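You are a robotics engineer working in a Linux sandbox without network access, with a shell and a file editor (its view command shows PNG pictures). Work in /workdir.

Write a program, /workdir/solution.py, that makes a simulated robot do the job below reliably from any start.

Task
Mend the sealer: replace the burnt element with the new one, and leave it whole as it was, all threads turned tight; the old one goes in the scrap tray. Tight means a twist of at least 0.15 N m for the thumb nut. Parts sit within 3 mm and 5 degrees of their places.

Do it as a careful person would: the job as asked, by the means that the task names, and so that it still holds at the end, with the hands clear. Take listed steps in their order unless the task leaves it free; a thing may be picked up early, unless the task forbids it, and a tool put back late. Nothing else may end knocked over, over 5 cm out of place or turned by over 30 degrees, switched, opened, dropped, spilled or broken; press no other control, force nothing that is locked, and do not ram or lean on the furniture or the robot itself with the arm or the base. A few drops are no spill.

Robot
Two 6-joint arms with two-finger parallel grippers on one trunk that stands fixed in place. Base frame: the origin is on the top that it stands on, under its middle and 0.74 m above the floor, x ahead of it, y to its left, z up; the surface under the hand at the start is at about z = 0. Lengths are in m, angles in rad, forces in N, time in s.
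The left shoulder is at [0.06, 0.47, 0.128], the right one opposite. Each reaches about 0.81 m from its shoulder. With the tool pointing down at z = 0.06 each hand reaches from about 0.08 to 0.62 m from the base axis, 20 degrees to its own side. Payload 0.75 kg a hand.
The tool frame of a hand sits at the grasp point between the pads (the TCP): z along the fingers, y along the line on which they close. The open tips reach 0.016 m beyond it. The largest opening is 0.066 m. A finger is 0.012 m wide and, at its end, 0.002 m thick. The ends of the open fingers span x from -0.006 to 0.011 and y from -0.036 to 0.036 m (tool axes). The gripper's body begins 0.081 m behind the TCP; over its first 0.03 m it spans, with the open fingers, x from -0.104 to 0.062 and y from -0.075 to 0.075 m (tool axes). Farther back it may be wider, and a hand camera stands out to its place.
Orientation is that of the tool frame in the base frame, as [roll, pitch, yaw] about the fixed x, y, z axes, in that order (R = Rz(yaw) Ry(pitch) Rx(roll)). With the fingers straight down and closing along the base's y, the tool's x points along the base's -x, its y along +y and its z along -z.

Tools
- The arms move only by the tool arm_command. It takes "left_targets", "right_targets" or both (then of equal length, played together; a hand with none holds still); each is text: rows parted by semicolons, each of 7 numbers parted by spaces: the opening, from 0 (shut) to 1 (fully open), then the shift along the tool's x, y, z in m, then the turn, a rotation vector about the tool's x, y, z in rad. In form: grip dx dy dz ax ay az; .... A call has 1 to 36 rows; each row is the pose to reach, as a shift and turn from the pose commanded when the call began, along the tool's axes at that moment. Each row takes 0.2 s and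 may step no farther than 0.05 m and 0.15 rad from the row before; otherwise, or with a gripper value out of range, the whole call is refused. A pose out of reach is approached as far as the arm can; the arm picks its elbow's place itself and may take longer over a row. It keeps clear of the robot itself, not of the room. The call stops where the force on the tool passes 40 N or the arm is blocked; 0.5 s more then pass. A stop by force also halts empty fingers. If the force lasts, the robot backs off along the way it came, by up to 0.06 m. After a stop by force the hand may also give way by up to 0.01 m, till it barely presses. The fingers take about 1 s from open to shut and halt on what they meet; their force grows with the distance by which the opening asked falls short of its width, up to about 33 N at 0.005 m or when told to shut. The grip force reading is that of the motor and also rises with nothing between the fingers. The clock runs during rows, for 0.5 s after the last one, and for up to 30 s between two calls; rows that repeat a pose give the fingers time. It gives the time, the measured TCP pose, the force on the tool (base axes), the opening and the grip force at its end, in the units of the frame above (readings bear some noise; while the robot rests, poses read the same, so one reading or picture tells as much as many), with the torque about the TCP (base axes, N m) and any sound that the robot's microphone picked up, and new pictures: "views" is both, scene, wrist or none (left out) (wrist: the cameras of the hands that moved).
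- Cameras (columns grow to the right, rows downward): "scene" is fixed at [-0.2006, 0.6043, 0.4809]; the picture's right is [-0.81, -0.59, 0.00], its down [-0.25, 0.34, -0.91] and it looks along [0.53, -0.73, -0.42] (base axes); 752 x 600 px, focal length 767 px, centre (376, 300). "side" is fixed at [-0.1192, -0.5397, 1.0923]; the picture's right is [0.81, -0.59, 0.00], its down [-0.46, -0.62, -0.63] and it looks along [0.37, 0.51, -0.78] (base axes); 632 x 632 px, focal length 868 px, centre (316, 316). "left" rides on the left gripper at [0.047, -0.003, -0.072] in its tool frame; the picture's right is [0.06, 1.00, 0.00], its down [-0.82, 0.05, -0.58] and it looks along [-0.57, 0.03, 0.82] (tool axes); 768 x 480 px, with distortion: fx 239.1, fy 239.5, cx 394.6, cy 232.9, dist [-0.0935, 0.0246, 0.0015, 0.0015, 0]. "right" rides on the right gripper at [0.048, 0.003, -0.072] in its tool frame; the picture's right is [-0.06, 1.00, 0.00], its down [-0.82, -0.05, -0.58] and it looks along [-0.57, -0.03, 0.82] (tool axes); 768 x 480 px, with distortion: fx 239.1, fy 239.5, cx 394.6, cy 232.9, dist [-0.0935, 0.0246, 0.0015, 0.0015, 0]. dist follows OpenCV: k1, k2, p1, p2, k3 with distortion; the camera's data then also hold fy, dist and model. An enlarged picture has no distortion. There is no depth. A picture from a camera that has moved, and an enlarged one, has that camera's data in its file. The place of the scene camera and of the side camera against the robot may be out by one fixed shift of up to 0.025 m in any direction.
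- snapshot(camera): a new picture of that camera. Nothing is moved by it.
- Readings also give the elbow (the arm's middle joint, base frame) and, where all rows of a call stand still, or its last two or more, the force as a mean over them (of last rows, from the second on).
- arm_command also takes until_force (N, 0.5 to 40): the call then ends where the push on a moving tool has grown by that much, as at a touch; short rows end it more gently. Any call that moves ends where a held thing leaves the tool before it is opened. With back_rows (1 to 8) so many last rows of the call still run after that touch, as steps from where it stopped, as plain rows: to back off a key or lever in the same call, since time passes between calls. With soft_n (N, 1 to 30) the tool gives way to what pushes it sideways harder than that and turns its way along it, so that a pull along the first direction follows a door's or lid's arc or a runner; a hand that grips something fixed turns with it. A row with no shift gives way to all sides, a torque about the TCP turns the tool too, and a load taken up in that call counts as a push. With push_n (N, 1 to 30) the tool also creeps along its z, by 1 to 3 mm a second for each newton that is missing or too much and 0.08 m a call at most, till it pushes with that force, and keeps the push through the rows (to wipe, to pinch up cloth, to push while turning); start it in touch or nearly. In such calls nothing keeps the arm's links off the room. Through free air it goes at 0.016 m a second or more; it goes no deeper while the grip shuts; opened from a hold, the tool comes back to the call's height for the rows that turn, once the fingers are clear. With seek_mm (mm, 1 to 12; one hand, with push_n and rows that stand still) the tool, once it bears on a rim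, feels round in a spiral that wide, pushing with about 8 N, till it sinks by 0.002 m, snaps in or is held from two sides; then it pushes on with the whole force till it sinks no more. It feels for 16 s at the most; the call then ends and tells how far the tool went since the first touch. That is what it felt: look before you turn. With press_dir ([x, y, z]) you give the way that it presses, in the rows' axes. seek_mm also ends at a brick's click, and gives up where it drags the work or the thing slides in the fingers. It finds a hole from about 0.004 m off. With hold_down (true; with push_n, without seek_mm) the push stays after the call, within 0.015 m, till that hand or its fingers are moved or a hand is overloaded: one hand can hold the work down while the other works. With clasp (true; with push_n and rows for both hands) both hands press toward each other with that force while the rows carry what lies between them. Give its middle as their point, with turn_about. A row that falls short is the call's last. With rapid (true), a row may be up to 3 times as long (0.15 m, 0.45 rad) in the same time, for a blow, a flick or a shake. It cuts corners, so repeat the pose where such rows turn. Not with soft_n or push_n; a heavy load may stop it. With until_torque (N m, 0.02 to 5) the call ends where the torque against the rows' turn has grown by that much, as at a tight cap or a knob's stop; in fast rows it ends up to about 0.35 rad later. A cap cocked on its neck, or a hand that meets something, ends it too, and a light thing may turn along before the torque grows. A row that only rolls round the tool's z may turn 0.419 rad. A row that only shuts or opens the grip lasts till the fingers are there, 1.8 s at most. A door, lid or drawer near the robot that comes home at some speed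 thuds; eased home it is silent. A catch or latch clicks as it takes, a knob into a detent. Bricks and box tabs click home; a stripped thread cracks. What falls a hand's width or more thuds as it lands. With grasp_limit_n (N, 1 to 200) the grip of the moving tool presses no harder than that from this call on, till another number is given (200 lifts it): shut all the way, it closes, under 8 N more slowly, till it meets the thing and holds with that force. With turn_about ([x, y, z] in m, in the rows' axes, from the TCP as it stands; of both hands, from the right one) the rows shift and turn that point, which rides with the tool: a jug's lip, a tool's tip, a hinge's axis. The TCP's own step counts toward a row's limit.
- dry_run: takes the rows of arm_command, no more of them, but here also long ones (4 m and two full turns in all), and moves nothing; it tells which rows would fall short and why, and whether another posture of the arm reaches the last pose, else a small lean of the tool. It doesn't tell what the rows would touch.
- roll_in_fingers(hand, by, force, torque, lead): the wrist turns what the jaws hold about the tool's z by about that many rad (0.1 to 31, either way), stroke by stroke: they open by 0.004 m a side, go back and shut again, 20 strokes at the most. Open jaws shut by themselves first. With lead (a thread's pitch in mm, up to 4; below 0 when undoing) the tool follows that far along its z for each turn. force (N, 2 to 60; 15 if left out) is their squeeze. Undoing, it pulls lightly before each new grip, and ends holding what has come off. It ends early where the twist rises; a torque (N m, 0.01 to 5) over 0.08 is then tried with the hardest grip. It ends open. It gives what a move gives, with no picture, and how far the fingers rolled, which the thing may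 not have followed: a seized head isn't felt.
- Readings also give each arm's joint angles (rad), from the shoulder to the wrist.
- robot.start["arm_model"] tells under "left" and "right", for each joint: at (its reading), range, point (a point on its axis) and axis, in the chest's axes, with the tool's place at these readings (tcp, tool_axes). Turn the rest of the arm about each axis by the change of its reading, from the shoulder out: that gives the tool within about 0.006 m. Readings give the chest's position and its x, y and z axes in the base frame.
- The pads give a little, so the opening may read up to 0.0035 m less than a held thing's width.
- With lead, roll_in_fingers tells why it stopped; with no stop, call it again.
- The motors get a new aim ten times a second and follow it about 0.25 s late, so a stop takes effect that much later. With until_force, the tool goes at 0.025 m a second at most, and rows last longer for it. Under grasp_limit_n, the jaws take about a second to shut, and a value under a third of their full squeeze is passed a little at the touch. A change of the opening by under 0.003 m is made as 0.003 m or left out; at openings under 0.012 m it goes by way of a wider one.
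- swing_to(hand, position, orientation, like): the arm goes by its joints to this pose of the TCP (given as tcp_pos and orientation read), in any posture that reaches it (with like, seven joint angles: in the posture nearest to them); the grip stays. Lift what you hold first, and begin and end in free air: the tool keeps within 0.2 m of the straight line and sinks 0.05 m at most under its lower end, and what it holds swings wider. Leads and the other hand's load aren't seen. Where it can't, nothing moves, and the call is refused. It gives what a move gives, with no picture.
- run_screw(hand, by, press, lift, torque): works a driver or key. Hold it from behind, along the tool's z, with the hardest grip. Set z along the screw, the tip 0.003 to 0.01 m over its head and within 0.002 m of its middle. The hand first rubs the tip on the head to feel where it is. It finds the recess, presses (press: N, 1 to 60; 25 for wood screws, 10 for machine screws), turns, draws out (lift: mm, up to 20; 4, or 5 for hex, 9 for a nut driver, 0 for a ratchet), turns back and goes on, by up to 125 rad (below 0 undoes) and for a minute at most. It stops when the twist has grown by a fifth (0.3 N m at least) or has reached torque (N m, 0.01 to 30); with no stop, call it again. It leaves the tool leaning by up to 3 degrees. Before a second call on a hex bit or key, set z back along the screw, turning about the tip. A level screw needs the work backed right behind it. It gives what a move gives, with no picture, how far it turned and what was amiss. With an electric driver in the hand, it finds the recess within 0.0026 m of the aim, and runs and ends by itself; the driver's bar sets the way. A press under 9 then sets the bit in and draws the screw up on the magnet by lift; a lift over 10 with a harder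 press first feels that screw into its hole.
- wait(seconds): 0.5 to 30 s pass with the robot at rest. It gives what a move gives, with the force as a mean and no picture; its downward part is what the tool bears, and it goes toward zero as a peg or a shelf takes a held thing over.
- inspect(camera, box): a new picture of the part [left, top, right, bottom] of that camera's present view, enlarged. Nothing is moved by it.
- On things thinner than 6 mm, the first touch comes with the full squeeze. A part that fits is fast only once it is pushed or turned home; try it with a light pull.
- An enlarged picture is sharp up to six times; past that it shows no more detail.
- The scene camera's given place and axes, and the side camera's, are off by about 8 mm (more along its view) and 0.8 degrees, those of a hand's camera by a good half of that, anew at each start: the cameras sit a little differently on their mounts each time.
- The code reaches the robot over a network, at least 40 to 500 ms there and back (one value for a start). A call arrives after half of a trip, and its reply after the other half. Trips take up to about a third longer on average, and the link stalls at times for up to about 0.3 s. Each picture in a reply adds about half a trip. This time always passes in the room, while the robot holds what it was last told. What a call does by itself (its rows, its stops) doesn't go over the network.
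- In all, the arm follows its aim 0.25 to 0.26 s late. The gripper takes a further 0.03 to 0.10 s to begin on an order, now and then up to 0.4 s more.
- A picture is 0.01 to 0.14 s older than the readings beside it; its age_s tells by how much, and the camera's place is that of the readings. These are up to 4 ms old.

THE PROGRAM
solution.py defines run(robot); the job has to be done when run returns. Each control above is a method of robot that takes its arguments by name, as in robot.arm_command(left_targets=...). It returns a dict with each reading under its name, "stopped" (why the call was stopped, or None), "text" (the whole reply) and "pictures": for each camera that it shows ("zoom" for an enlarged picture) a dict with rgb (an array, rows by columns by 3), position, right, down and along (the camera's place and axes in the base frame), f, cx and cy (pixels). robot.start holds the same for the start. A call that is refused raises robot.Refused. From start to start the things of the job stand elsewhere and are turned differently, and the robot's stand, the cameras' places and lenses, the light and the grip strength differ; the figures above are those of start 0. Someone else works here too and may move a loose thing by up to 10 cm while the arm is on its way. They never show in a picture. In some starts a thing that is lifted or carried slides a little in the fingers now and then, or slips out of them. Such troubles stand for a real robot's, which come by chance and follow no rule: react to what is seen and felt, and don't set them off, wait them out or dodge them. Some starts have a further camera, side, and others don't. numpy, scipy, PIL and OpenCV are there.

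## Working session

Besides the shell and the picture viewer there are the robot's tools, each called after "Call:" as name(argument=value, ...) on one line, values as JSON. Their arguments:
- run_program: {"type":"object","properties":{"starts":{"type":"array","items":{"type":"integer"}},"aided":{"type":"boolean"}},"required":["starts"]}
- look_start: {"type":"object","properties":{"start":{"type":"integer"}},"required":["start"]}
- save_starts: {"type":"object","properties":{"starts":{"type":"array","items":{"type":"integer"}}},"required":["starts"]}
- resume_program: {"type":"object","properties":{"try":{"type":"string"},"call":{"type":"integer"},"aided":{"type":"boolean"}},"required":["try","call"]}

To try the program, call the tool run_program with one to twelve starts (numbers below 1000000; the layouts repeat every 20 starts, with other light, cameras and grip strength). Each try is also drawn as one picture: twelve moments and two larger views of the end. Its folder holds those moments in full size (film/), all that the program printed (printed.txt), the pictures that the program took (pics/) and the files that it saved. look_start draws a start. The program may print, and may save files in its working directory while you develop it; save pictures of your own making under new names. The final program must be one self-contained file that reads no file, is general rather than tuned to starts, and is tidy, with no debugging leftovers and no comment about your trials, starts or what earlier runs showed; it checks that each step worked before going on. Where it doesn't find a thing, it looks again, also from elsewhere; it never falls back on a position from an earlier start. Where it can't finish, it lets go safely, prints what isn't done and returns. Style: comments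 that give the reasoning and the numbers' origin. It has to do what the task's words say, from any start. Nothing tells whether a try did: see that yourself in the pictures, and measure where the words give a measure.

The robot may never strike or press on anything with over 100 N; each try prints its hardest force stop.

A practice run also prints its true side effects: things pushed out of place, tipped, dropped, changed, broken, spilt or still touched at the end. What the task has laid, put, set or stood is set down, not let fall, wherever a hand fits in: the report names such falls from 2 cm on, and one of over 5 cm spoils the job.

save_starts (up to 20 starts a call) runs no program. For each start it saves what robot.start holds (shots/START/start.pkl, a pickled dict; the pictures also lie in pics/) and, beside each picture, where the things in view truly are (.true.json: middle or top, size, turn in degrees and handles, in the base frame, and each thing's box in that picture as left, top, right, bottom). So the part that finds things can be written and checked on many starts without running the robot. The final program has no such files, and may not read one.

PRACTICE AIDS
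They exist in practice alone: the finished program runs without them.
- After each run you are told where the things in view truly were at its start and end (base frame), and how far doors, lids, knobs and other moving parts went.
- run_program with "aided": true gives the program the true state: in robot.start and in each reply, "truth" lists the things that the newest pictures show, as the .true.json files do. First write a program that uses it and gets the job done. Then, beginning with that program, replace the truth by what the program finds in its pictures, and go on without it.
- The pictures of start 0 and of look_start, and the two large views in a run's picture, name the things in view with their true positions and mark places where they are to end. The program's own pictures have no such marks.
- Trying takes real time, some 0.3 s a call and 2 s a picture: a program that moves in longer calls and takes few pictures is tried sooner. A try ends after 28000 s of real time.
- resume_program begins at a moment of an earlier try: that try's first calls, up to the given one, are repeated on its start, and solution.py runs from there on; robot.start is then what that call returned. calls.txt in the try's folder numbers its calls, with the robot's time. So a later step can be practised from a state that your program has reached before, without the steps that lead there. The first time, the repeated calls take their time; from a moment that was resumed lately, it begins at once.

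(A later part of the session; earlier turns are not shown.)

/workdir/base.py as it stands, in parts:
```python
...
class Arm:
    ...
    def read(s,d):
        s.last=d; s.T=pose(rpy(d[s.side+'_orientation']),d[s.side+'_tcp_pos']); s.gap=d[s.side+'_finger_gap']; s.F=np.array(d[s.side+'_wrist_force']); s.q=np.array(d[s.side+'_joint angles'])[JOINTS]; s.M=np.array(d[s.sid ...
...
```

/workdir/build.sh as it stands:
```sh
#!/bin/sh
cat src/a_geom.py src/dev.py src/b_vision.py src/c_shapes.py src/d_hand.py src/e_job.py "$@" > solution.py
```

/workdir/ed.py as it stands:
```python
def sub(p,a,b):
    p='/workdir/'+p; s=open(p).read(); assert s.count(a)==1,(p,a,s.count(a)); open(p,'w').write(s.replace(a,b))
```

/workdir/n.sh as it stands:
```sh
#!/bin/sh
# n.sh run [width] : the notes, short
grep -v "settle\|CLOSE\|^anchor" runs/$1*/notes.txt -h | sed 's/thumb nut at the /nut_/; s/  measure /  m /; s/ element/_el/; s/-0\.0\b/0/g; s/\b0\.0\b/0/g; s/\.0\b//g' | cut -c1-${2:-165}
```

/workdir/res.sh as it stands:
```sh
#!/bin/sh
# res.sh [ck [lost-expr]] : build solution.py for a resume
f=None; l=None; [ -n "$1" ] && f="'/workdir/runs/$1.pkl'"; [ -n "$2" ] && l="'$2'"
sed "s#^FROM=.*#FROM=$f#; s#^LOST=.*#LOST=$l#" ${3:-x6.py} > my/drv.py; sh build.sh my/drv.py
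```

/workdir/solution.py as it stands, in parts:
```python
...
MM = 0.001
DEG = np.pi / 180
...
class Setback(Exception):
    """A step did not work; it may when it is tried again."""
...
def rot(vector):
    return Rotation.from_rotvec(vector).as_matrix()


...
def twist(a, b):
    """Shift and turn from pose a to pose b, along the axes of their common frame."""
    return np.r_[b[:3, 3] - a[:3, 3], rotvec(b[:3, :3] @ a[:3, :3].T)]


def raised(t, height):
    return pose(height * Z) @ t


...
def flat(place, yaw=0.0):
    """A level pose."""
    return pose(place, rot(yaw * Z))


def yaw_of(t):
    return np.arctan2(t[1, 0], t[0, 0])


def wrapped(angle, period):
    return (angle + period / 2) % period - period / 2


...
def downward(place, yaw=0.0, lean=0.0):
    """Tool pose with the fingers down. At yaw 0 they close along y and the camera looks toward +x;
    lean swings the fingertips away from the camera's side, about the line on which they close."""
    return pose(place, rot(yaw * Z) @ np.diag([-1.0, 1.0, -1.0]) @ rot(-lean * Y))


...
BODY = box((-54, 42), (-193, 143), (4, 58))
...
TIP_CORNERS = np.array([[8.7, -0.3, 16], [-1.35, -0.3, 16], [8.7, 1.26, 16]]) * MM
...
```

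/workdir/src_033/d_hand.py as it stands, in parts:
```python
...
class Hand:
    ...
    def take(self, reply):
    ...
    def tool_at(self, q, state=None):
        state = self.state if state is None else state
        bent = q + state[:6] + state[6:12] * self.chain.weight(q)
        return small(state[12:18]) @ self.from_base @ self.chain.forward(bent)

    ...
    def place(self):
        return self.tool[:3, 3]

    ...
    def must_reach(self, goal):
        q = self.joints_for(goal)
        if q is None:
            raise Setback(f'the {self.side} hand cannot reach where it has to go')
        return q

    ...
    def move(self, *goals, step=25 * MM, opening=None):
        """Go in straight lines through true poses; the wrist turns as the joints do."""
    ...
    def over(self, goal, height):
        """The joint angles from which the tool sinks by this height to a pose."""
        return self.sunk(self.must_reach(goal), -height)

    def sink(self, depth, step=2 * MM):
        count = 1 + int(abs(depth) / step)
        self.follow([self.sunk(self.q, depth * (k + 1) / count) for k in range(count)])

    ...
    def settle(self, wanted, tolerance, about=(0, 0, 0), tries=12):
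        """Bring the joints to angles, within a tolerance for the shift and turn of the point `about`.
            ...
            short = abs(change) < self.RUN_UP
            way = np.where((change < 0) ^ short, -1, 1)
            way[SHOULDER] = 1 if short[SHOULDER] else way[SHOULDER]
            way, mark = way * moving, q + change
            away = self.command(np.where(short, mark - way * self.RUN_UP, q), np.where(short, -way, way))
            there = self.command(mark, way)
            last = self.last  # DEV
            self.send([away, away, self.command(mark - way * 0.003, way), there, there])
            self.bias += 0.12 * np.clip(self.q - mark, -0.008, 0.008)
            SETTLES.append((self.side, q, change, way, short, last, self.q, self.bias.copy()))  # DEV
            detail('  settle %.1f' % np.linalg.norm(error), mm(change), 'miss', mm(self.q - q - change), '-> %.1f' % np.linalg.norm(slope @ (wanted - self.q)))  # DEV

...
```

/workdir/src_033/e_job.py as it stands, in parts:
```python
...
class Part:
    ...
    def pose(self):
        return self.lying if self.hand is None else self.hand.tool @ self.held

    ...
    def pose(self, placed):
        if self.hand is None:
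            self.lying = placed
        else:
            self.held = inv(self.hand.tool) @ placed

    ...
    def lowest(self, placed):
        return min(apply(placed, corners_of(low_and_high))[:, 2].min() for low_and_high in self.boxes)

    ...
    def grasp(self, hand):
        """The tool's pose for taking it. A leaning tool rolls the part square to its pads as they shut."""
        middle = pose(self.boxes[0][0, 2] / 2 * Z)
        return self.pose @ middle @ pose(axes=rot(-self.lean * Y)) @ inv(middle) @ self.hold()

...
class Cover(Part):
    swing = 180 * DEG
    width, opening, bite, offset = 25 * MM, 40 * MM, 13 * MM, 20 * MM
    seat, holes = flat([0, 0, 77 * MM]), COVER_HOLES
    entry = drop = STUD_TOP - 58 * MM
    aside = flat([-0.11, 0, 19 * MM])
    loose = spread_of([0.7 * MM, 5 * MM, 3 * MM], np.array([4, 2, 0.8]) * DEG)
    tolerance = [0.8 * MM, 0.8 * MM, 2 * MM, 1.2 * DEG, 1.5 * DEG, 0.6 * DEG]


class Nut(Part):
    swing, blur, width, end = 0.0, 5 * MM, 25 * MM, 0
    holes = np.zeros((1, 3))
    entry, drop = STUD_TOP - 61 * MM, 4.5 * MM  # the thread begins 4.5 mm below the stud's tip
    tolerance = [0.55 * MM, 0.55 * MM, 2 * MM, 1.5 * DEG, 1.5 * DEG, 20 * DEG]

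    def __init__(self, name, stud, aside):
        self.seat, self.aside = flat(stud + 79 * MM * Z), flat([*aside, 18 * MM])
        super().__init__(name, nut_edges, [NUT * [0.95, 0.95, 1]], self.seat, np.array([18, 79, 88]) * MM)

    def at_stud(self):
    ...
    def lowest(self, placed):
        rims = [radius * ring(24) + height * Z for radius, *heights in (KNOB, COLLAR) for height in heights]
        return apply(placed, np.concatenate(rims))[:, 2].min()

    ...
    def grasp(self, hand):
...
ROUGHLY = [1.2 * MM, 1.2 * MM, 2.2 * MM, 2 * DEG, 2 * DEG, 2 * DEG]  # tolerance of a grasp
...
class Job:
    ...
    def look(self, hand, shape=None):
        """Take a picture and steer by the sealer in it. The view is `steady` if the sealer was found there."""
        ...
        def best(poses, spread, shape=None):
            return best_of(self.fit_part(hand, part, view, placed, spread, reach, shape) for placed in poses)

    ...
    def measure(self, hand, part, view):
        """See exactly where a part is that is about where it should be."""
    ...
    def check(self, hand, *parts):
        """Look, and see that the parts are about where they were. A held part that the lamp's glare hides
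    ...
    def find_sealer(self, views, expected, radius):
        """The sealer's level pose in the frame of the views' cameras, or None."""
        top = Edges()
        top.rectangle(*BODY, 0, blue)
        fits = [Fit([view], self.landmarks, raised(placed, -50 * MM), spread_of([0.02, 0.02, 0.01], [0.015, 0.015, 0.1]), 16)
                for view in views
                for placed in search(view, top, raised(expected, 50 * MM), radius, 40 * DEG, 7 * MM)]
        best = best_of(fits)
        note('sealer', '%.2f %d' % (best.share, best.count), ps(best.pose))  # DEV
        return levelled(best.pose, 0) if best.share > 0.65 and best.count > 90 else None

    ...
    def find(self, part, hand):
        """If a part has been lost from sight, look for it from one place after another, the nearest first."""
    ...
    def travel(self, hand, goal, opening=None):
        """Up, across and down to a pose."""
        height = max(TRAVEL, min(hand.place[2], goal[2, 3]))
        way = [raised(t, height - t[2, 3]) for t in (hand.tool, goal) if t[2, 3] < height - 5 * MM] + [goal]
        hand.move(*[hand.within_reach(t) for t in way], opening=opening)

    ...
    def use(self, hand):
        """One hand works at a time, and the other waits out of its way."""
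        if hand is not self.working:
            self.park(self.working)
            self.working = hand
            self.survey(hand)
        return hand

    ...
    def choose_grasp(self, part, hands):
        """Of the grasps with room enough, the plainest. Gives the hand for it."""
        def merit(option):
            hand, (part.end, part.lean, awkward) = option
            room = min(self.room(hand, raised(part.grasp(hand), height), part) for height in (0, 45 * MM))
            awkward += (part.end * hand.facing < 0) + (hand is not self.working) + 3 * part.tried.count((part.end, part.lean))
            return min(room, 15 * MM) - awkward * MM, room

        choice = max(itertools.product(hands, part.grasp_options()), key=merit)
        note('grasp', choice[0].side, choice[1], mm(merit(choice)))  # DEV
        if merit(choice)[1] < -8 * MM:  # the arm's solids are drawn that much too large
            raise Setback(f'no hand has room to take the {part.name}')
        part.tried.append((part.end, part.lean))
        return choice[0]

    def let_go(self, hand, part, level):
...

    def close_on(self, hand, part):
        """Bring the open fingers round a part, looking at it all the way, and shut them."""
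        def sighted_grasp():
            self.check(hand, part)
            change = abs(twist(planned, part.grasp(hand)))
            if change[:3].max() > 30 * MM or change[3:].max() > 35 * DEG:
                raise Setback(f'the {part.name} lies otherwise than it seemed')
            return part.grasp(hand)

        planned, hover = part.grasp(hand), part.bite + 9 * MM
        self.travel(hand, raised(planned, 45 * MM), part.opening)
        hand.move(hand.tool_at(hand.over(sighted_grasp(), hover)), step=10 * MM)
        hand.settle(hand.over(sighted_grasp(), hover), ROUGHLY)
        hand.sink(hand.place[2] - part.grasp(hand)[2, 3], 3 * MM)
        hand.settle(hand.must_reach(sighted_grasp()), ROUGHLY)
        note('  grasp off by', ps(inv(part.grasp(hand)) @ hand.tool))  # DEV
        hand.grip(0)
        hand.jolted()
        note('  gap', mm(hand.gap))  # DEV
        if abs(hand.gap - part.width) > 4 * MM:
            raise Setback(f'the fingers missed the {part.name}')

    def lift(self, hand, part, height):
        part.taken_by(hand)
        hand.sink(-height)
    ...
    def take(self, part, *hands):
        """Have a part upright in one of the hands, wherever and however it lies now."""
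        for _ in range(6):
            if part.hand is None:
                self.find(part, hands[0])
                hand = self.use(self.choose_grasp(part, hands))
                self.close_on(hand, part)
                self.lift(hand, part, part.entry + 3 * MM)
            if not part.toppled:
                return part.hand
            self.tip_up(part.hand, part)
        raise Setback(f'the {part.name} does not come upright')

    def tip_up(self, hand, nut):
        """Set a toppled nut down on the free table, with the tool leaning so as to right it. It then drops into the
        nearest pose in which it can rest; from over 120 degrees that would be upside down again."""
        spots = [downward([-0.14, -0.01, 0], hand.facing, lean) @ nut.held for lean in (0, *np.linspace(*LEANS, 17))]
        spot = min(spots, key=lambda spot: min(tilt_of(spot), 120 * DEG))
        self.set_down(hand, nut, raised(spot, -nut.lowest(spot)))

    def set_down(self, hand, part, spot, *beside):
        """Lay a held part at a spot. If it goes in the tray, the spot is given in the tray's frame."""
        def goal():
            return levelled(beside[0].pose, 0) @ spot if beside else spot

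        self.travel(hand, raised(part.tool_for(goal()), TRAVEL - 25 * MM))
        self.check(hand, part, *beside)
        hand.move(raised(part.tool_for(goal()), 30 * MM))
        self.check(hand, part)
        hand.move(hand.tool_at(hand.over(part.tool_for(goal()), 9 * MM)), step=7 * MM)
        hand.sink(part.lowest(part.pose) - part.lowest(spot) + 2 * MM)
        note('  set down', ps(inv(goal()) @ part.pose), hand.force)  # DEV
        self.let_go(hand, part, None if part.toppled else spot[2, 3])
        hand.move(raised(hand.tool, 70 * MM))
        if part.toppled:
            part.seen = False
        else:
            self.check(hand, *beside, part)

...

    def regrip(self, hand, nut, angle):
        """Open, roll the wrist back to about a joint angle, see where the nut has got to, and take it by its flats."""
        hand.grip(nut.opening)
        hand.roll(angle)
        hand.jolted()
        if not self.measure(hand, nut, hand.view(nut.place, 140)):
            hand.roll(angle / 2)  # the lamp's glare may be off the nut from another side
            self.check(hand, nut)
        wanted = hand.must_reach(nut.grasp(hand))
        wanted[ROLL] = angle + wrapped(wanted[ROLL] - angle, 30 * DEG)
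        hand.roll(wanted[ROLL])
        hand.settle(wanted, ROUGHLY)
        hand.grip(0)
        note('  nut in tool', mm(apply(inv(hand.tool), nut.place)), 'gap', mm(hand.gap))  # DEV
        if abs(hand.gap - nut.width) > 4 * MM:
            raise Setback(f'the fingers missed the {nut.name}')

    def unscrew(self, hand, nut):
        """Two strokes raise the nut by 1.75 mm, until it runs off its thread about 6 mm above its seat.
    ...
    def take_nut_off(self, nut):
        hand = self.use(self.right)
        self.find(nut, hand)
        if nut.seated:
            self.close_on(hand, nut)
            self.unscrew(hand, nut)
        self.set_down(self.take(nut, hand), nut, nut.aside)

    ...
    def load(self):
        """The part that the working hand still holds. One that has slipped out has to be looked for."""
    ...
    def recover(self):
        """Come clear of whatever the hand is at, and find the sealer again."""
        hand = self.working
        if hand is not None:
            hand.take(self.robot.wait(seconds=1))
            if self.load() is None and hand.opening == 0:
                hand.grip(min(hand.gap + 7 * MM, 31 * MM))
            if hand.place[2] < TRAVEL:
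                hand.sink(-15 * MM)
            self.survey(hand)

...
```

View /workdir/my/m.png

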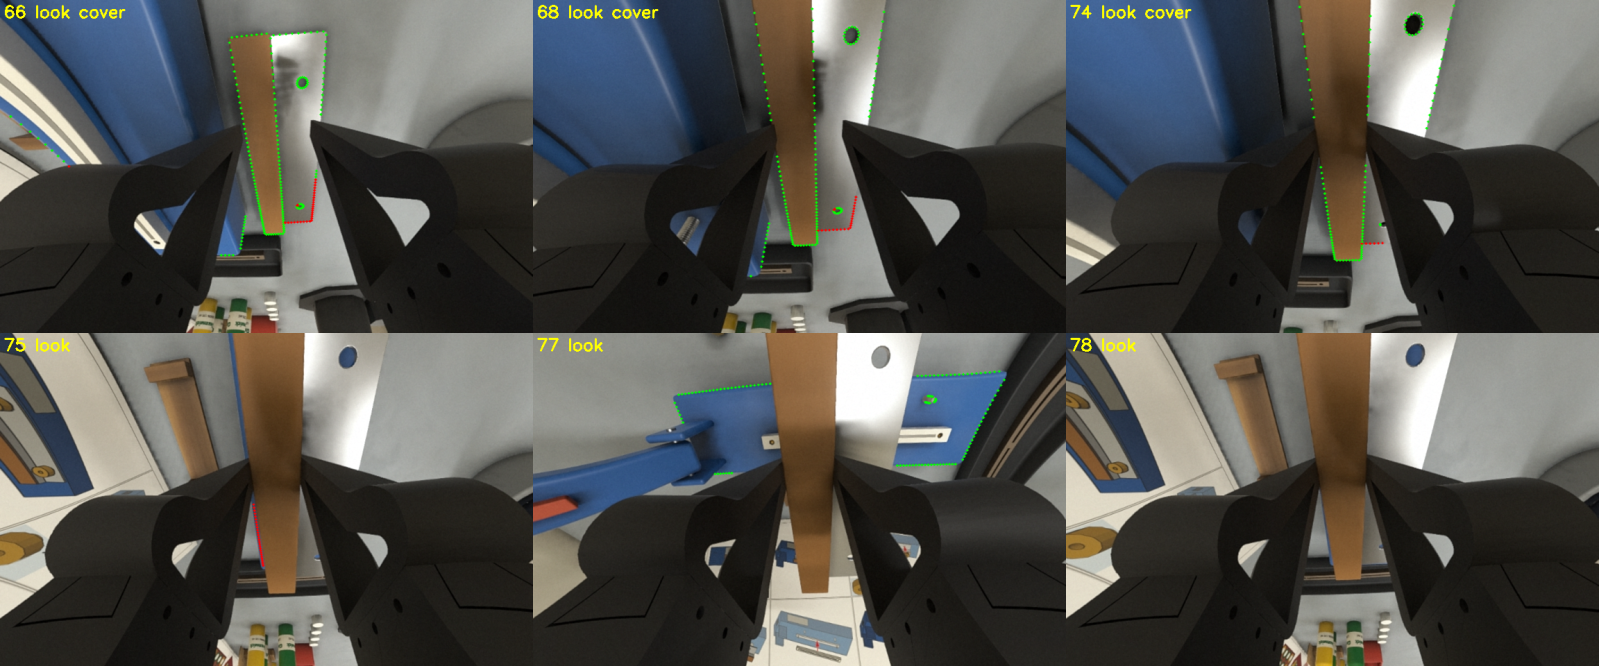

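```bash
cd /workdir; python - <<'EOF'
import pickle,glob,numpy as np
np.set_printoptions(precision=1,suppress=True,linewidth=150)
for r in sorted(glob.glob('runs/034*')+glob.glob('runs/026*')):
    M,S=pickle.load(open(r+'/moves.pkl','rb'))
    B=np.array([s[-1] for s in S if s[0]=='right'])*1e3
    E=np.array([abs(s[6]-s[1]-s[2]) for s in S if s[0]=='right'])*1e3
    print(r,len(B),'bias max',abs(B).max(0),'miss p95',np.percentile(E,95,axis=0))
EOF
cat > /tmp/e1.py <<'EOF'
from ed import sub
sub('src/e_job.py','''best.share > 0.65 and best.count > 90 else None''','''best.share > 0.65 and best.merit > 55 else None''')
sub('src/e_job.py','''    aside = flat([-0.11, 0, 19 * MM])''','''    aside = flat([-0.135, 0, 19 * MM])''')
sub('src/e_job.py','''        """Of the grasps with room enough, the plainest. Gives the hand for it."""''','''        """Of the grasps with room enough, the plainest. Gives the hand for it, and the room."""''')
sub('src/e_job.py','''        if merit(choice)[1] < -8 * MM:  # the arm's solids are drawn that much too large
            raise Setback(f'no hand has room to take the {part.name}')
        part.tried.append((part.end, part.lean))
        return choice[0]
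''','''        return choice[0], merit(choice)[1]

    def draw_clear(self, hand, part):
        """The fingers are too thick to close on a long part that lies by the sealer's side. Turned across it and
        leaning until their edge is plumb, they are slim enough to press on its top and draw it away."""
        yaw = wrapped(yaw_of(part.pose), np.pi)
        across = rot(yaw * Z) @ X
        side = np.sign(across @ (part.place - BODY.mean(0)))

        def pressing(height):
            return downward(part.place + height * Z, yaw, (-12 if side > 0 else 20) * DEG) @ pose(-TIP_CORNERS[:2].mean(0))

        self.travel(hand, pressing(60 * MM), 50 * MM)
        self.check(hand, part)
        hand.move(pressing(10 * MM), step=10 * MM)
        self.check(hand, part)
        hand.move(pressing(-5 * MM), *[pose(side * 45 * MM * across) @ pressing(height) for height in (-5 * MM, 15 * MM)], step=4 * MM)
        part.seen = False
''')
sub('src/e_job.py','''    def close_on(self, hand, part):
        """Bring the open fingers round a part, looking at it all the way, and shut them."""
        def sighted_grasp():
            self.check(hand, part)
            change = abs(twist(planned, part.grasp(hand)))
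            if change[:3].max() > 30 * MM or change[3:].max() > 35 * DEG:
                raise Setback(f'the {part.name} lies otherwise than it seemed')
            return part.grasp(hand)

        planned, hover = part.grasp(hand), part.bite + 9 * MM
        self.travel(hand, raised(planned, 45 * MM), part.opening)
        hand.move(hand.tool_at(hand.over(sighted_grasp(), hover)), step=10 * MM)
        hand.settle(hand.over(sighted_grasp(), hover), ROUGHLY)
        hand.sink(hand.place[2] - part.grasp(hand)[2, 3], 3 * MM)
        hand.settle(hand.must_reach(sighted_grasp()), ROUGHLY)
''','''    def close_on(self, hand, part):
        """Bring the open fingers round a part, looking at it all the way, and shut them. If it has been moved
        meanwhile, or lies otherwise than it seemed, this is broken off, and False is given."""
        def as_planned():
            self.check(hand, part)
            change = abs(twist(planned, part.grasp(hand)))
            return change[:3].max() < 12 * MM and change[3:].max() < 35 * DEG

        planned, hover = part.grasp(hand), part.bite + 9 * MM
        self.travel(hand, raised(planned, 45 * MM), part.opening)
        if not as_planned():
            return False
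        hand.move(hand.tool_at(hand.over(part.grasp(hand), hover)), step=10 * MM)
        if not as_planned():
            return False
        hand.settle(hand.over(part.grasp(hand), hover), ROUGHLY)
        hand.sink(hand.place[2] - part.grasp(hand)[2, 3], 3 * MM)
        # From this near, fingers and glare may hide the part; then the last sight of it stands.
        if self.measure(hand, part, self.look(hand)) and np.linalg.norm((part.grasp(hand) - planned)[:3, 3]) > 15 * MM:
            return False
        hand.settle(hand.must_reach(part.grasp(hand)), ROUGHLY)
''')
sub('src/e_job.py','''            raise Setback(f'the fingers missed the {part.name}')

    def lift''','''            raise Setback(f'the fingers missed the {part.name}')
        return True

    def lift''')
sub('src/e_job.py','''        for _ in range(6):
            if part.hand is None:
                self.find(part, hands[0])
                hand = self.use(self.choose_grasp(part, hands))
                self.close_on(hand, part)
                self.lift(hand, part, part.entry + 3 * MM)
            if not part.toppled:
                return part.hand
            self.tip_up(part.hand, part)
        raise Setback(f'the {part.name} does not come upright')
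''','''        for _ in range(12):
            if part.hand is not None and not part.toppled:
                return part.hand
            if part.hand is not None:
                self.tip_up(part.hand, part)
            self.find(part, hands[0])
            hand, room = self.choose_grasp(part, hands)
            if room < 1 * MM and part.offset and part.lowest(part.pose) < 8 * MM:
                self.draw_clear(self.use(hand), part)
            elif room < -8 * MM:  # the arm's solids are drawn that much too large
                raise Setback(f'no hand has room to take the {part.name}')
            else:
                part.tried.append((part.end, part.lean))
                if self.close_on(self.use(hand), part):
                    self.lift(hand, part, part.entry + 3 * MM)
                else:
                    part.tried.pop()
        raise Setback(f'the {part.name} does not come upright into the hand')
''')
sub('src/e_job.py','''    swing, blur, width, end = 0.0, 5 * MM, 25 * MM, 0
''','''    swing, blur, width, end, offset = 0.0, 5 * MM, 25 * MM, 0, 0.0
''')
sub('src/e_job.py','''        if nut.seated:
            self.close_on(hand, nut)
            self.unscrew(hand, nut)
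''','''        if nut.seated:
            self.close_on_seated(hand, nut)
            self.unscrew(hand, nut)
''')
sub('src/e_job.py','''        if nut.seated:
            self.close_on(hand, nut)
        else:''','''        if nut.seated:
            self.close_on_seated(hand, nut)
        else:''')
sub('src/e_job.py','''    def regrip(self''','''    def close_on_seated(self, hand, nut):
        nut.end, nut.lean = 0, 0.0
        if not self.close_on(hand, nut):
            raise Setback(f'the {nut.name} sits otherwise than it seemed')

    def regrip(self''')
sub('src/e_job.py','''            hand.take(self.robot.wait(seconds=1))
''','''            hand.take(self.robot.wait(seconds=1))
            hand.bias[:] = 0  # it may have been learnt while the hand bore on something
''')
sub('src/d_hand.py','''            self.bias += 0.12 * np.clip(self.q - mark, -0.008, 0.008)
''','''            self.bias = np.clip(self.bias + 0.12 * np.clip(self.q - mark, -0.008, 0.008), -0.008, 0.008)
''')
EOF
PYTHONPATH=. python /tmp/e1.py; ./res.sh 034_start2/ck_7 'job.cover'; python -c "import ast;ast.parse(open('solution.py').read())"
```

```text
runs/026_start0 128 bias max [1.7 4.8 7.  1.8 3.8 4.2] miss p95 [ 2.   7.1 12.8  3.7  9.4  4.9]
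runs/026_start2 11 bias max [0.4 0.9 0.5 1.  0.5 1.6] miss p95 [1.7 3.5 1.6 4.2 4.  4.8]
runs/026_start3 110 bias max [1.5 1.7 5.2 3.7 4.  3.5] miss p95 [1.7 4.  3.8 3.3 6.9 5.8]
runs/026_start6 61 bias max [1.4 2.5 1.4 1.1 3.3 2.9] miss p95 [1.1 5.5 1.9 2.9 4.  5.2]
runs/026_start7 102 bias max [1.9 3.9 4.3 1.4 3.7 5.4] miss p95 [1.3 5.1 4.2 3.5 5.6 6.3]
runs/026_start8 101 bias max [1.  2.5 5.5 1.4 2.6 2.2] miss p95 [1.6 3.1 4.1 3.2 5.  6.3]
runs/034_start10 63 bias max [1.2 1.5 3.2 1.4 3.8 2.7] miss p95 [2.5 5.  5.8 4.2 6.8 5.6]
runs/034_start2 69 bias max [30.1 23.6  3.7 16.8  6.3 20.7] miss p95 [18.4 29.2  2.8  8.7  6.  15.9]
runs/034_start4 71 bias max [2.  1.4 1.3 1.2 2.5 4.2] miss p95 [2.2 3.1 3.8 5.5 5.5 6.4]
runs/034_start9 77 bias max [0.8 3.9 2.2 2.3 5.3 2.4] miss p95 [1.7 6.  2.1 5.4 5.4 5.9]
```

Call:
resume_program(try="034_start2", call=269, aided=true)

```text
start 2: the program ran to its end; ended at 839 s after 260 calls; force stops 0; side effects: none; picture: runs/035_start2/film.png
truly, at the start (base frame, m): new element middle [0.41, -0.1, 0.021], turned -89.0 degrees; element cover middle [0.278, -0.065, 0.067], turned -90.0 degrees; thumb nut middle [0.263, 0.005, 0.07], turned -90.0 degrees; thumb nut middle [0.263, -0.135, 0.07], turned -90.0 degrees; burnt element middle [0.297, -0.065, 0.069], turned -90.0 degrees; scrap top [0.327, 0.175, 0.004], turned -90.0 degrees; spare sealer arm middle [0.297, -0.35, 0.25], turned to 125.0 degrees (shut 0.0, open 125.0); spare sealer middle [0.291, -0.09, 0.056], turned -90.0 degrees; scrap tray middle [0.327, 0.175, 0.013], turned -90.0 degrees; element rest middle [0.41, -0.1, 0.008], turned -89.0 degrees; leaflet middle [0.567, -0.13, 0.133], turned -88.0 degrees; bottle cap middle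 [0.237, 0.405, 0.011], turned 90.0 degrees; refill bottle middle [0.327, 0.465, 0.07], turned -168.0 degrees; refill bottle middle [0.412, 0.465, 0.07], turned -121.0 degrees
truly, at the end (base frame, m): new element middle [0.297, -0.065, 0.069], turned -90.0 degrees; element cover middle [0.279, -0.065, 0.067], turned -90.0 degrees; thumb nut middle [0.263, 0.005, 0.07], turned 158.0 degrees; thumb nut middle [0.263, -0.135, 0.07], turned 123.0 degrees; burnt element middle [0.328, 0.18, 0.009], turned 1.0 degrees; scrap top [0.327, 0.178, 0.004], turned -90.0 degrees; spare sealer arm middle [0.297, -0.35, 0.25], turned to 125.0 degrees (shut 0.0, open 125.0); spare sealer middle [0.291, -0.09, 0.056], turned -90.0 degrees; bottle cap middle [0.237, 0.405, 0.011], turned 90.0 degrees; scrap tray middle [0.327, 0.178, 0.013], turned -90.0 degrees; refill bottle middle [0.327, 0.465, 0.07], turned -168.0 degrees; bottle cap middle [0.237, 0.465, 0.011], turned 90.0 degrees; element rest middle [0.41, -0.1, 0.008], turned -89.0 degrees; bottle cap middle [0.237, 0.525, 0.011], turned 90.0 degrees; refill bottle middle [0.412, 0.465, 0.07], turned -121.0 degrees; refill bottle middle [0.327, 0.55, 0.07], turned 98.0 degrees
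truly, parts that move: spare sealer arm turns from 0 (shut) to 125 (open) degrees: 125 at the start, 125 to 125 on the way, 125 at the end
DONE
```

```bash
cd /workdir; ./n.sh 035 150 | head -36
```

```text
sealer 0.86 102 [0.3 -0.6 0.2][-0.1 0.1 -0.2]
look 0 r 0.88 105 moved [-0.2 0 -0.4] [-20.6 -38.9 183][0.1 -0.1] gap 65.9 SEALER AT (0.291, -0.09, -90, 0)
===== put the cover back pic 1
look 1 r 0.99 79 moved [-0.4 0.4 -0.1] [-124.3 -40 174.8][0.1 0.1] gap 65.9 
  find cover [19] 0.91 185 [-85.4 66 18.6][0 0 1.3]  TRUE [-104 65] top 19 yaw 1 tilt 0
grasp right (1, 0, 0) [-3.8 -3.8]
look 2 r 0.98 46 moved [0.2 -0.5 0.2] [-89.9 64.6 95.1][19.4 0.4] gap 49.9 
  m cover 0.97 173 [-86 65.5 19][0.2 0 1.6]  moved [-0.5 -0.6 0.3]  TRUE [-104 65] top 19 yaw 1 tilt 0
look 3 r 0.76 19 moved [0 0 0] [-88.5 65 45.3][19.5 0.6] gap 49.9 
    flat 0.67 122 level 0.70 131 fallen 0.76 141
  m cover 0.76 141 [-85.6 63.9 19][0.1 -2.8 1.3] ASKEW moved [0.4 -1.6 -0.1]  TRUE [-104 65] top 19 yaw 1 tilt 0
look 4 r 1.00 98 moved [0.1 0.5 0.2] [-140.7 81.9 176.2][0 0.2] gap 65.9 
  find cover [19] 1.00 213 [-115.5 64.1 18.8][0 -0.1 -14.5]  TRUE [-133 69] top 19 yaw -15 tilt 0
grasp right (1, 0, 0) [10.3 10.3]
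look 5 r 1.00 15 moved [0 0 0] [-119.7 45.6 66.7][0 -0.2] gap 39.9 
  m cover 0.87 146 [-115.7 63.6 19.1][0 0.1 -14.6]  moved [-0.1 -0.2 0.6]  TRUE [-133 69] top 19 yaw -15 tilt 0
look 6 r 1.00 14 moved [0 0 0] [-121.2 44.1 44.3][0.1 0.2] gap 39.9 
  m cover 0.89 146 [-115.7 63.9 19.1][0 0 -14.6]  moved [-0.1 0.4 0.2]  TRUE [-133 69] top 19 yaw -15 tilt 0
look 7 r 1.00 14 moved [0 0 0] [-122.2 39.7 21.6][-0.7 -2.5] gap 39.9 
  m cover 0.88 143 [-115.6 64.1 19.2][-0.1 0.1 -14.6]  moved [0.1 0.1 0.2]  TRUE [-133 69] top 19 yaw -15 tilt 0
  grasp off by [0 0.5 0.8][0.1 1.1 0]
  gap [24.1]
look 8 r 0.00 0 moved [0 0 0] [-120.8 46.2 51.8][-0.2 -1.5] gap 24.1 
  m cover 0.92 113 [-115.7 65.6 49.3][-0.6 -0.1 -14.5]  moved [0.1 0.1 1.1] held [0.1 0.1 1.1][0.9 0 -0.2] TRUE [-134 70] top 50 yaw -14 tilt 0
look 9 r 1.00 37 moved [-0.1 0.1 0] [1.4 -20.3 134.6][0.1 -1] gap 24.1 
  m cover 0.98 121 [1.4 -0.2 132.1][0 0 0]  moved [0 0 -0.2] held [0.1 0.1 0.9][1 0.1 -0.2] TRUE [-17 0] top 133 yaw 0 tilt 0
look 10 r 1.00 33 moved [0.1 -0.1 0.1] [1.2 -19.2 97.8][0.7 -0.3] gap 24.1 
  m cover 0.99 122 [1.3 0.8 95.6][0.8 -0.5 -0.2]  moved [0 -0.1 0] held [0.1 0 0.9][1.1 0.2 -0.2] TRUE [-17 1] top 97 yaw 0 tilt 1
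look 11 r 1.00 33 moved [0 0 0] [0.9 -19.4 99.6][0.6 0] gap 24.1 
  m cover 0.94 119 [0.9 0.7 97.5][1 -0.5 0.2]  moved [0 0.2 0] held [0.1 0.1 0.9][1 0.1 -0.2] TRUE [-18 1] top 100 yaw 0 tilt 1
  aim [0.6 0.3 -0.2][0.3 -0.1 0.2] hover [6.5]
look 12 r 0.77 49 moved [0 0 0.2] [0.4 -20.2 79.7][-0.6 -2] gap 24.1 
  m cover 0.98 122 [0.3 -0.3 77.6][0 0.5 0.1]  moved [0 -0.2 0.7] held [0 -0.1 1.6][2 -0.2 -0.2] TRUE [-18 0] top 78 yaw 0 tilt 1
  mounted [0.9] [-2.5 -3.9  4.4]
look 13 r 0.83 100 moved [0 0.3 0] [1.5 -19 100.8][0.8 0] gap 40.1 
  m cover 0.96 155 [0.3 -0.3 77.1][-0.2 0.1 0]  moved [-0.2 0.1 -0.5]  TRUE [-18 0] top 77 yaw 0 tilt 0
```

```bash
cd /workdir; sed -i 's/self.travel(hand, pressing(60 \* MM), 50 \* MM)/self.travel(hand, pressing(60 * MM), 15 * MM)/' src/e_job.py; ./res.sh; for s in 4 10; do ./n.sh 034_start$s 170 | awk '/scrap tray pic/{f=1} /put in the new/{f=0} f' | tail -10; done
```

```text
look 49 l 1.00 101 moved [0.1 0.3 0.5] [-10.3 241 131.1][0.2 0.2] gap 12.9 
  m burnt_el 0.99 209 [29.8 241 123.2][-0.1 -0.4 90]  moved [0 0.1 0.1] held [0.1 -0.1 0.5][-0.1 0 0] TRUE [30 240] top 123 yaw 90 tilt 0
  m scrap tray 1.00 41 [30.1 240.2 25.5][0.1 0.1 89.9]  moved [-0.8 0 0.7]  TRUE [30 240] top 25 yaw 0 tilt 0
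look 50 l 1.00 11 moved [0 0 0] [-9.9 239.6 50.6][-0.4 0.2] gap 12.9 
  m burnt_el 0.99 208 [30.1 239.7 42.1][0.3 0 89.9]  moved [0 0 -0.2] held [0.1 0 0.3][-0.2 0.1 0] TRUE [31 239] top 43 yaw 90 tilt 1
  set down [0.4 0.8 -0.1][-0.1 0.2 -0.2] [ 0.3 -1.2 12.3]
look 51 l 0.99 83 moved [-0.5 -0.2 0.1] [-9.1 239.1 107.2][-0.2 0] gap 29.9 
  m scrap tray 0.92 54 [31.2 234.2 24.4][-0.1 -0.1 90.9]  moved [1.1 -6.5 -1.7]  TRUE [30 233] top 25 yaw 1 tilt 0
  m burnt_el 0.99 208 [29.2 234.6 13.1][0 0 90.8]  moved [-0.3 -6.1 0.1]  TRUE [30 234] top 13 yaw 91 tilt 0
CHECKPOINT 6 call 244
look 49 l 1.00 110 moved [-1.9 0.1 -0.8] [-9.9 241.5 129.6][0.1 0.4] gap 13 
  m burnt_el 0.97 192 [29.1 241.4 121.4][0.6 0 89.8]  moved [0 0 0.3] held [-0.1 1 0.3][0.4 0 -0.1] TRUE [30 241] top 121 yaw 90 tilt 1
  m scrap tray 0.91 39 [30.5 240.3 25][-0.1 -0.1 88.7]  moved [0.1 -0.4 -0.3]  TRUE [30 240] top 25 yaw 0 tilt 0
look 50 l 1.00 9 moved [0 0 0] [-7.7 240.4 50.5][0.3 0.3] gap 13 
  m burnt_el 0.96 189 [31.4 239.6 42.3][0.2 -0.3 88.6]  moved [0 0 -0.2] held [0 0.9 0.1][0.3 0 -0.1] TRUE [31 239] top 42 yaw 89 tilt 1
  set down [0.1 -0.4 0.5][0.2 -0.4 0] [-2.   2.5 14.7]
look 51 l 1.00 89 moved [-0.3 0.1 0.2] [-5.8 239.9 108.8][0.2 0.2] gap 29.9 
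  m scrap tray 0.93 55 [34.4 234.2 24.7][-0.1 -0.1 89.8]  moved [4 -6.4 -0.6]  TRUE [31 232] top 25 yaw 0 tilt 0
  m burnt_el 0.99 208 [30.8 234.5 13.4][-0.1 -0.1 88.9]  moved [-0.5 -6.1 0.2]  TRUE [31 234] top 13 yaw 89 tilt 0
CHECKPOINT 6 call 247
```

```bash
cd /workdir; sed -i 's/hand.sink(part.lowest(part.pose) - part.lowest(spot) + 2 \* MM)/hand.sink(part.lowest(part.pose) - part.lowest(spot) + 0.5 * MM)/' src/e_job.py; ./res.sh
```

```text
(no output)
```

Call:
run_program(starts=[11,12,13,14,15,16], aided=true)

```text
start 11: the program ran to its end; ended at 1101 s after 589 calls; force stops 0; side effects: none; picture: runs/036_start11/film.png
truly, at the start (base frame, m): new element middle [0.384, 0.044, 0.021], turned -94.0 degrees; element cover middle [0.278, -0.015, 0.067], turned -90.0 degrees; thumb nut middle [0.263, 0.055, 0.07], turned -90.0 degrees; thumb nut middle [0.263, -0.085, 0.07], turned -90.0 degrees; burnt element middle [0.297, -0.015, 0.069], turned -90.0 degrees; scrap top [0.327, 0.225, 0.004], turned -90.0 degrees; spare sealer arm middle [0.297, -0.3, 0.25], turned to 125.0 degrees (shut 0.0, open 125.0); spare sealer middle [0.291, -0.04, 0.056], turned -90.0 degrees; scrap tray middle [0.327, 0.225, 0.013], turned -90.0 degrees; element rest middle [0.384, 0.044, 0.008], turned -94.0 degrees; leaflet middle [0.629, -0.072, 0.133], turned -86.0 degrees; bottle cap middle [0.237, 0.455, 0.011], turned 90.0 degrees; refill bottle middle [0.327, 0.515, 0.07], turned -168.0 degrees; refill bottle middle [0.412, 0.515, 0.07], turned -121.0 degrees
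truly, at the end (base frame, m): new element middle [0.296, -0.014, 0.069], turned -90.0 degrees; element cover middle [0.278, -0.014, 0.067], turned -90.0 degrees; thumb nut middle [0.262, 0.055, 0.07], turned 170.0 degrees; thumb nut middle [0.263, -0.085, 0.07], turned 145.0 degrees; burnt element middle [0.327, 0.217, 0.009], turned -1.0 degrees; scrap top [0.327, 0.217, 0.004], turned -90.0 degrees; spare sealer arm middle [0.297, -0.3, 0.25], turned to 125.0 degrees (shut 0.0, open 125.0); spare sealer middle [0.291, -0.04, 0.056], turned -90.0 degrees; bottle cap middle [0.237, 0.455, 0.011], turned 90.0 degrees; scrap tray middle [0.327, 0.217, 0.013], turned -90.0 degrees; refill bottle middle [0.327, 0.515, 0.07], turned -168.0 degrees; bottle cap middle [0.237, 0.515, 0.011], turned 90.0 degrees; bottle cap middle [0.237, 0.575, 0.011], turned 90.0 degrees; refill bottle middle [0.412, 0.515, 0.07], turned -121.0 degrees; refill bottle middle [0.327, 0.6, 0.07], turned 98.0 degrees; element rest middle [0.384, 0.044, 0.008], turned -94.0 degrees
truly, parts that move: spare sealer arm turns from 0 (shut) to 125 (open) degrees: 125 at the start, 125 to 125 on the way, 125 at the end
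SETBACK screw the thumb nut at the front back on : the sealer is not where it was call 451
DONE

start 12: the program ran to its end; ended at 1025 s after 607 calls; force stops 0; side effects: none; picture: runs/036_start12/film.png
truly, at the start (base frame, m): new element middle [0.408, -0.089, 0.021], turned -95.0 degrees; element cover middle [0.278, -0.065, 0.067], turned -90.0 degrees; thumb nut middle [0.263, 0.005, 0.07], turned -90.0 degrees; thumb nut middle [0.263, -0.135, 0.07], turned -90.0 degrees; scrap top [0.327, 0.175, 0.004], turned -90.0 degrees; spare sealer arm middle [0.297, -0.35, 0.25], turned to 125.0 degrees (shut 0.0, open 125.0); scrap tray middle [0.327, 0.175, 0.013], turned -90.0 degrees; spare sealer middle [0.291, -0.09, 0.056], turned -90.0 degrees; leaflet middle [0.573, -0.22, 0.133], turned -90.0 degrees; element rest middle [0.408, -0.089, 0.008], turned -95.0 degrees; bottle cap middle [0.237, 0.405, 0.011], turned 90.0 degrees; refill bottle middle [0.327, 0.465, 0.07], turned -168.0 degrees; refill bottle middle [0.412, 0.465, 0.07], turned -121.0 degrees; bottle cap middle [0.237, 0.465, 0.011], turned 90.0 degrees
truly, at the end (base frame, m): new element middle [0.296, -0.065, 0.069], turned -90.0 degrees; element cover middle [0.279, -0.065, 0.067], turned -91.0 degrees; thumb nut middle [0.263, 0.005, 0.07], turned 129.0 degrees; thumb nut middle [0.263, -0.135, 0.07], turned 153.0 degrees; burnt element middle [0.328, 0.182, 0.009], turned 0.0 degrees; scrap top [0.327, 0.181, 0.004], turned -90.0 degrees; spare sealer arm middle [0.297, -0.35, 0.25], turned to 125.0 degrees (shut 0.0, open 125.0); spare sealer middle [0.291, -0.09, 0.056], turned -90.0 degrees; bottle cap middle [0.237, 0.405, 0.011], turned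 90.0 degrees; scrap tray middle [0.327, 0.181, 0.013], turned -90.0 degrees; refill bottle middle [0.327, 0.465, 0.07], turned -168.0 degrees; bottle cap middle [0.237, 0.465, 0.011], turned 90.0 degrees; element rest middle [0.407, -0.089, 0.008], turned -95.0 degrees; bottle cap middle [0.237, 0.525, 0.011], turned 90.0 degrees; refill bottle middle [0.412, 0.465, 0.07], turned -121.0 degrees; refill bottle middle [0.327, 0.55, 0.07], turned 98.0 degrees
truly, parts that move: spare sealer arm turns from 0 (shut) to 125 (open) degrees: 125 at the start, 125 to 125 on the way, 125 at the end
DONE

start 13: the program ran to its end; ended at 752 s after 377 calls; force stops 0; side effects: none; picture: runs/036_start13/film.png
truly, at the start (base frame, m): new element middle [0.426, -0.037, 0.021], turned -71.0 degrees; element cover middle [0.278, -0.065, 0.067], turned -90.0 degrees; thumb nut middle [0.263, 0.005, 0.07], turned -90.0 degrees; thumb nut middle [0.263, -0.135, 0.07], turned -90.0 degrees; burnt element middle [0.297, -0.065, 0.069], turned -90.0 degrees; scrap top [0.327, 0.175, 0.004], turned -90.0 degrees; spare sealer arm middle [0.297, -0.35, 0.25], turned to 125.0 degrees (shut 0.0, open 125.0); spare sealer middle [0.291, -0.09, 0.056], turned -90.0 degrees; scrap tray middle [0.327, 0.175, 0.013], turned -90.0 degrees; element rest middle [0.426, -0.037, 0.008], turned -71.0 degrees; leaflet middle [0.623, -0.126, 0.133], turned -93.0 degrees; bottle cap middle [0.237, 0.405, 0.011], turned 90.0 degrees; refill bottle middle [0.327, 0.465, 0.07], turned -168.0 degrees; refill bottle middle [0.412, 0.465, 0.07], turned -121.0 degrees; bottle cap middle [0.237, 0.465, 0.011], turned 90.0 degrees
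truly, at the end (base frame, m): new element middle [0.296, -0.066, 0.069], turned -90.0 degrees; element cover middle [0.145, -0.066, 0.009], turned -90.0 degrees; thumb nut middle [0.13, -0.208, 0.009], turned 157.0 degrees; thumb nut middle [0.179, -0.206, 0.009], turned -156.0 degrees; burnt element middle [0.329, 0.175, 0.009], turned 0.0 degrees; scrap top [0.327, 0.175, 0.004], turned -90.0 degrees; spare sealer arm middle [0.297, -0.35, 0.25], turned to 125.0 degrees (shut 0.0, open 125.0); spare sealer middle [0.291, -0.09, 0.056], turned -90.0 degrees; bottle cap middle [0.237, 0.405, 0.011], turned 90.0 degrees; scrap tray middle [0.327, 0.175, 0.013], turned -90.0 degrees; refill bottle middle [0.327, 0.465, 0.07], turned -168.0 degrees; bottle cap middle [0.237, 0.465, 0.011], turned 90.0 degrees; refill bottle middle [0.412, 0.465, 0.07], turned -121.0 degrees; bottle cap middle [0.237, 0.525, 0.011], turned 90.0 degrees; refill bottle middle [0.327, 0.55, 0.07], turned 98.0 degrees; element rest middle [0.426, -0.037, 0.008], turned -71.0 degrees
truly, parts that move: spare sealer arm turns from 0 (shut) to 125 (open) degrees: 125 at the start, 125 to 125 on the way, 125 at the end
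SETBACK put the cover back : the sealer is not where it was call 290
SETBACK put the cover back : the sealer is not where it was call 300
SETBACK put the cover back : the sealer is not where it was call 310
SETBACK put the cover back : the sealer is not where it was call 320
SETBACK put the cover back : the sealer is not where it was call 330
SETBACK put the cover back : the sealer is not where it was call 340
SETBACK put the cover back : the sealer is not where it was call 350
SETBACK put the cover back : the sealer is not where it was call 360
NOT DONE put the cover back

start 14: the program ran to its end; ended at 1059 s after 606 calls; force stops 0; side effects: none; picture: runs/036_start14/film.png
truly, at the start (base frame, m): new element middle [0.387, -0.095, 0.021], turned -96.0 degrees; element cover middle [0.278, -0.015, 0.067], turned -90.0 degrees; thumb nut middle [0.263, 0.055, 0.07], turned -90.0 degrees; thumb nut middle [0.263, -0.085, 0.07], turned -90.0 degrees; burnt element middle [0.297, -0.015, 0.069], turned -90.0 degrees; scrap top [0.327, 0.225, 0.004], turned -90.0 degrees; spare sealer arm middle [0.297, -0.297, 0.252], turned to 123.9 degrees (shut 0.0, open 125.0); spare sealer middle [0.291, -0.04, 0.056], turned -90.0 degrees; element rest middle [0.387, -0.095, 0.008], turned -96.0 degrees; scrap tray middle [0.327, 0.225, 0.013], turned -90.0 degrees; leaflet middle [0.602, -0.028, 0.133], turned -99.0 degrees; bottle cap middle [0.237, 0.455, 0.011], turned 90.0 degrees
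truly, at the end (base frame, m): new element middle [0.298, -0.015, 0.069], turned -90.0 degrees; element cover middle [0.28, -0.014, 0.067], turned -90.0 degrees; thumb nut middle [0.264, 0.055, 0.07], turned 155.0 degrees; thumb nut middle [0.263, -0.085, 0.07], turned 124.0 degrees; burnt element middle [0.329, 0.232, 0.009], turned -1.0 degrees; scrap top [0.327, 0.23, 0.004], turned -91.0 degrees; spare sealer arm middle [0.297, -0.3, 0.25], turned to 125.0 degrees (shut 0.0, open 125.0); spare sealer middle [0.292, -0.04, 0.056], turned -90.0 degrees; bottle cap middle [0.237, 0.455, 0.011], turned 90.0 degrees; scrap tray middle [0.327, 0.23, 0.013], turned -91.0 degrees; bottle cap middle [0.237, 0.515, 0.011], turned 90.0 degrees; refill bottle middle [0.327, 0.515, 0.07], turned -168.0 degrees; element rest middle [0.387, -0.095, 0.008], turned -96.0 degrees; bottle cap middle [0.237, 0.575, 0.011], turned 90.0 degrees; refill bottle middle [0.412, 0.515, 0.07], turned -121.0 degrees; refill bottle middle [0.327, 0.6, 0.07], turned 98.0 degrees
truly, parts that move: spare sealer arm turns from 0 (shut) to 125 (open) degrees: 123.9 at the start, 123.9 to 125 on the way, 125 at the end
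SETBACK take off the thumb nut at the front : the right hand was stopped in row 8 (right hand): the held thing left the tool; the comman call 186
DONE

start 15: the program ran to its end; ended at 1074 s after 566 calls; force stops 0; side effects: none; picture: runs/036_start15/film.png
truly, at the start (base frame, m): new element middle [0.458, -0.044, 0.021], turned -91.0 degrees; element cover middle [0.278, -0.065, 0.067], turned -90.0 degrees; thumb nut middle [0.263, 0.005, 0.07], turned -90.0 degrees; thumb nut middle [0.263, -0.135, 0.07], turned -90.0 degrees; burnt element middle [0.297, -0.065, 0.069], turned -90.0 degrees; scrap top [0.327, 0.175, 0.004], turned -90.0 degrees; spare sealer arm middle [0.297, -0.35, 0.25], turned to 125.0 degrees (shut 0.0, open 125.0); spare sealer middle [0.291, -0.09, 0.056], turned -90.0 degrees; scrap tray middle [0.327, 0.175, 0.013], turned -90.0 degrees; element rest middle [0.458, -0.044, 0.008], turned -91.0 degrees; leaflet middle [0.623, -0.223, 0.133], turned -90.0 degrees; bottle cap middle [0.237, 0.405, 0.011], turned 90.0 degrees; refill bottle middle [0.327, 0.465, 0.07], turned -168.0 degrees; refill bottle middle [0.412, 0.465, 0.07], turned -121.0 degrees; bottle cap middle [0.237, 0.465, 0.011], turned 90.0 degrees
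truly, at the end (base frame, m): new element middle [0.297, -0.066, 0.069], turned -90.0 degrees; element cover middle [0.279, -0.064, 0.067], turned -90.0 degrees; thumb nut middle [0.263, 0.005, 0.07], turned 128.0 degrees; thumb nut middle [0.263, -0.135, 0.07], turned 130.0 degrees; burnt element middle [0.33, 0.184, 0.009], turned 0.0 degrees; scrap top [0.327, 0.181, 0.004], turned -90.0 degrees; spare sealer arm middle [0.297, -0.35, 0.25], turned to 125.0 degrees (shut 0.0, open 125.0); spare sealer middle [0.291, -0.09, 0.056], turned -90.0 degrees; bottle cap middle [0.237, 0.405, 0.011], turned 90.0 degrees; scrap tray middle [0.327, 0.181, 0.013], turned -90.0 degrees; refill bottle middle [0.327, 0.465, 0.07], turned -168.0 degrees; bottle cap middle [0.237, 0.465, 0.011], turned 90.0 degrees; refill bottle middle [0.412, 0.465, 0.07], turned -121.0 degrees; bottle cap middle [0.237, 0.525, 0.011], turned 90.0 degrees; refill bottle middle [0.327, 0.55, 0.07], turned 98.0 degrees; bottle cap middle [0.237, 0.585, 0.011], turned 90.0 degrees
truly, parts that move: spare sealer arm turns from 0 (shut) to 125 (open) degrees: 125 at the start, 125 to 125 on the way, 125 at the end
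DONE

start 16: the program ran to its end; ended at 1092 s after 691 calls; force stops 0; side effects: none; picture: runs/036_start16/film.png
truly, at the start (base frame, m): new element middle [0.422, -0.157, 0.021], turned -106.0 degrees; element cover middle [0.278, -0.065, 0.067], turned -90.0 degrees; thumb nut middle [0.263, 0.005, 0.07], turned -90.0 degrees; thumb nut middle [0.263, -0.135, 0.07], turned -90.0 degrees; burnt element middle [0.297, -0.065, 0.069], turned -90.0 degrees; scrap top [0.327, 0.175, 0.004], turned -90.0 degrees; spare sealer arm middle [0.297, -0.35, 0.25], turned to 125.0 degrees (shut 0.0, open 125.0); spare sealer middle [0.291, -0.09, 0.056], turned -90.0 degrees; scrap tray middle [0.327, 0.175, 0.013], turned -90.0 degrees; element rest middle [0.422, -0.157, 0.008], turned -106.0 degrees; leaflet middle [0.627, -0.027, 0.133], turned -94.0 degrees; bottle cap middle [0.237, 0.405, 0.011], turned 90.0 degrees; refill bottle middle [0.327, 0.465, 0.07], turned -168.0 degrees; refill bottle middle [0.412, 0.465, 0.07], turned -121.0 degrees; bottle cap middle [0.237, 0.465, 0.011], turned 90.0 degrees
truly, at the end (base frame, m): new element middle [0.297, -0.066, 0.069], turned -90.0 degrees; element cover middle [0.279, -0.064, 0.067], turned -90.0 degrees; thumb nut middle [0.263, 0.005, 0.07], turned 149.0 degrees; thumb nut middle [0.263, -0.135, 0.07], turned 123.0 degrees; burnt element middle [0.329, 0.176, 0.009], turned 0.0 degrees; scrap top [0.327, 0.175, 0.004], turned -90.0 degrees; spare sealer arm middle [0.297, -0.35, 0.25], turned to 125.0 degrees (shut 0.0, open 125.0); spare sealer middle [0.291, -0.09, 0.056], turned -90.0 degrees; bottle cap middle [0.237, 0.405, 0.011], turned 90.0 degrees; scrap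 tray middle [0.327, 0.175, 0.013], turned -90.0 degrees; refill bottle middle [0.327, 0.465, 0.07], turned -168.0 degrees; bottle cap middle [0.237, 0.465, 0.011], turned 90.0 degrees; element rest middle [0.422, -0.157, 0.008], turned -106.0 degrees; bottle cap middle [0.237, 0.525, 0.011], turned 90.0 degrees; refill bottle middle [0.412, 0.465, 0.07], turned -121.0 degrees; refill bottle middle [0.327, 0.55, 0.07], turned 98.0 degrees
truly, parts that move: spare sealer arm turns from 0 (shut) to 125 (open) degrees: 125 at the start, 125 to 125 on the way, 125 at the end
SETBACK screw the thumb nut at the hinge back on : the thumb nut at the hinge is not where it was call 614
SETBACK screw the thumb nut at the hinge back on : the thumb nut at the hinge is not where it was call 624
SETBACK screw the thumb nut at the hinge back on : the thumb nut at the hinge is not where it was call 634
SETBACK screw the thumb nut at the hinge back on : the thumb nut at the hinge is not where it was call 644
SETBACK screw the thumb nut at the hinge back on : the thumb nut at the hinge is not where it was call 654
SETBACK screw the thumb nut at the hinge back on : the thumb nut at the hinge is not where it was call 664
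SETBACK screw the thumb nut at the hinge back on : the thumb nut at the hinge is not where it was call 674
SETBACK screw the thumb nut at the hinge back on : the thumb nut at the hinge is not where it was call 684
NOT DONE screw the thumb nut at the hinge back on
```

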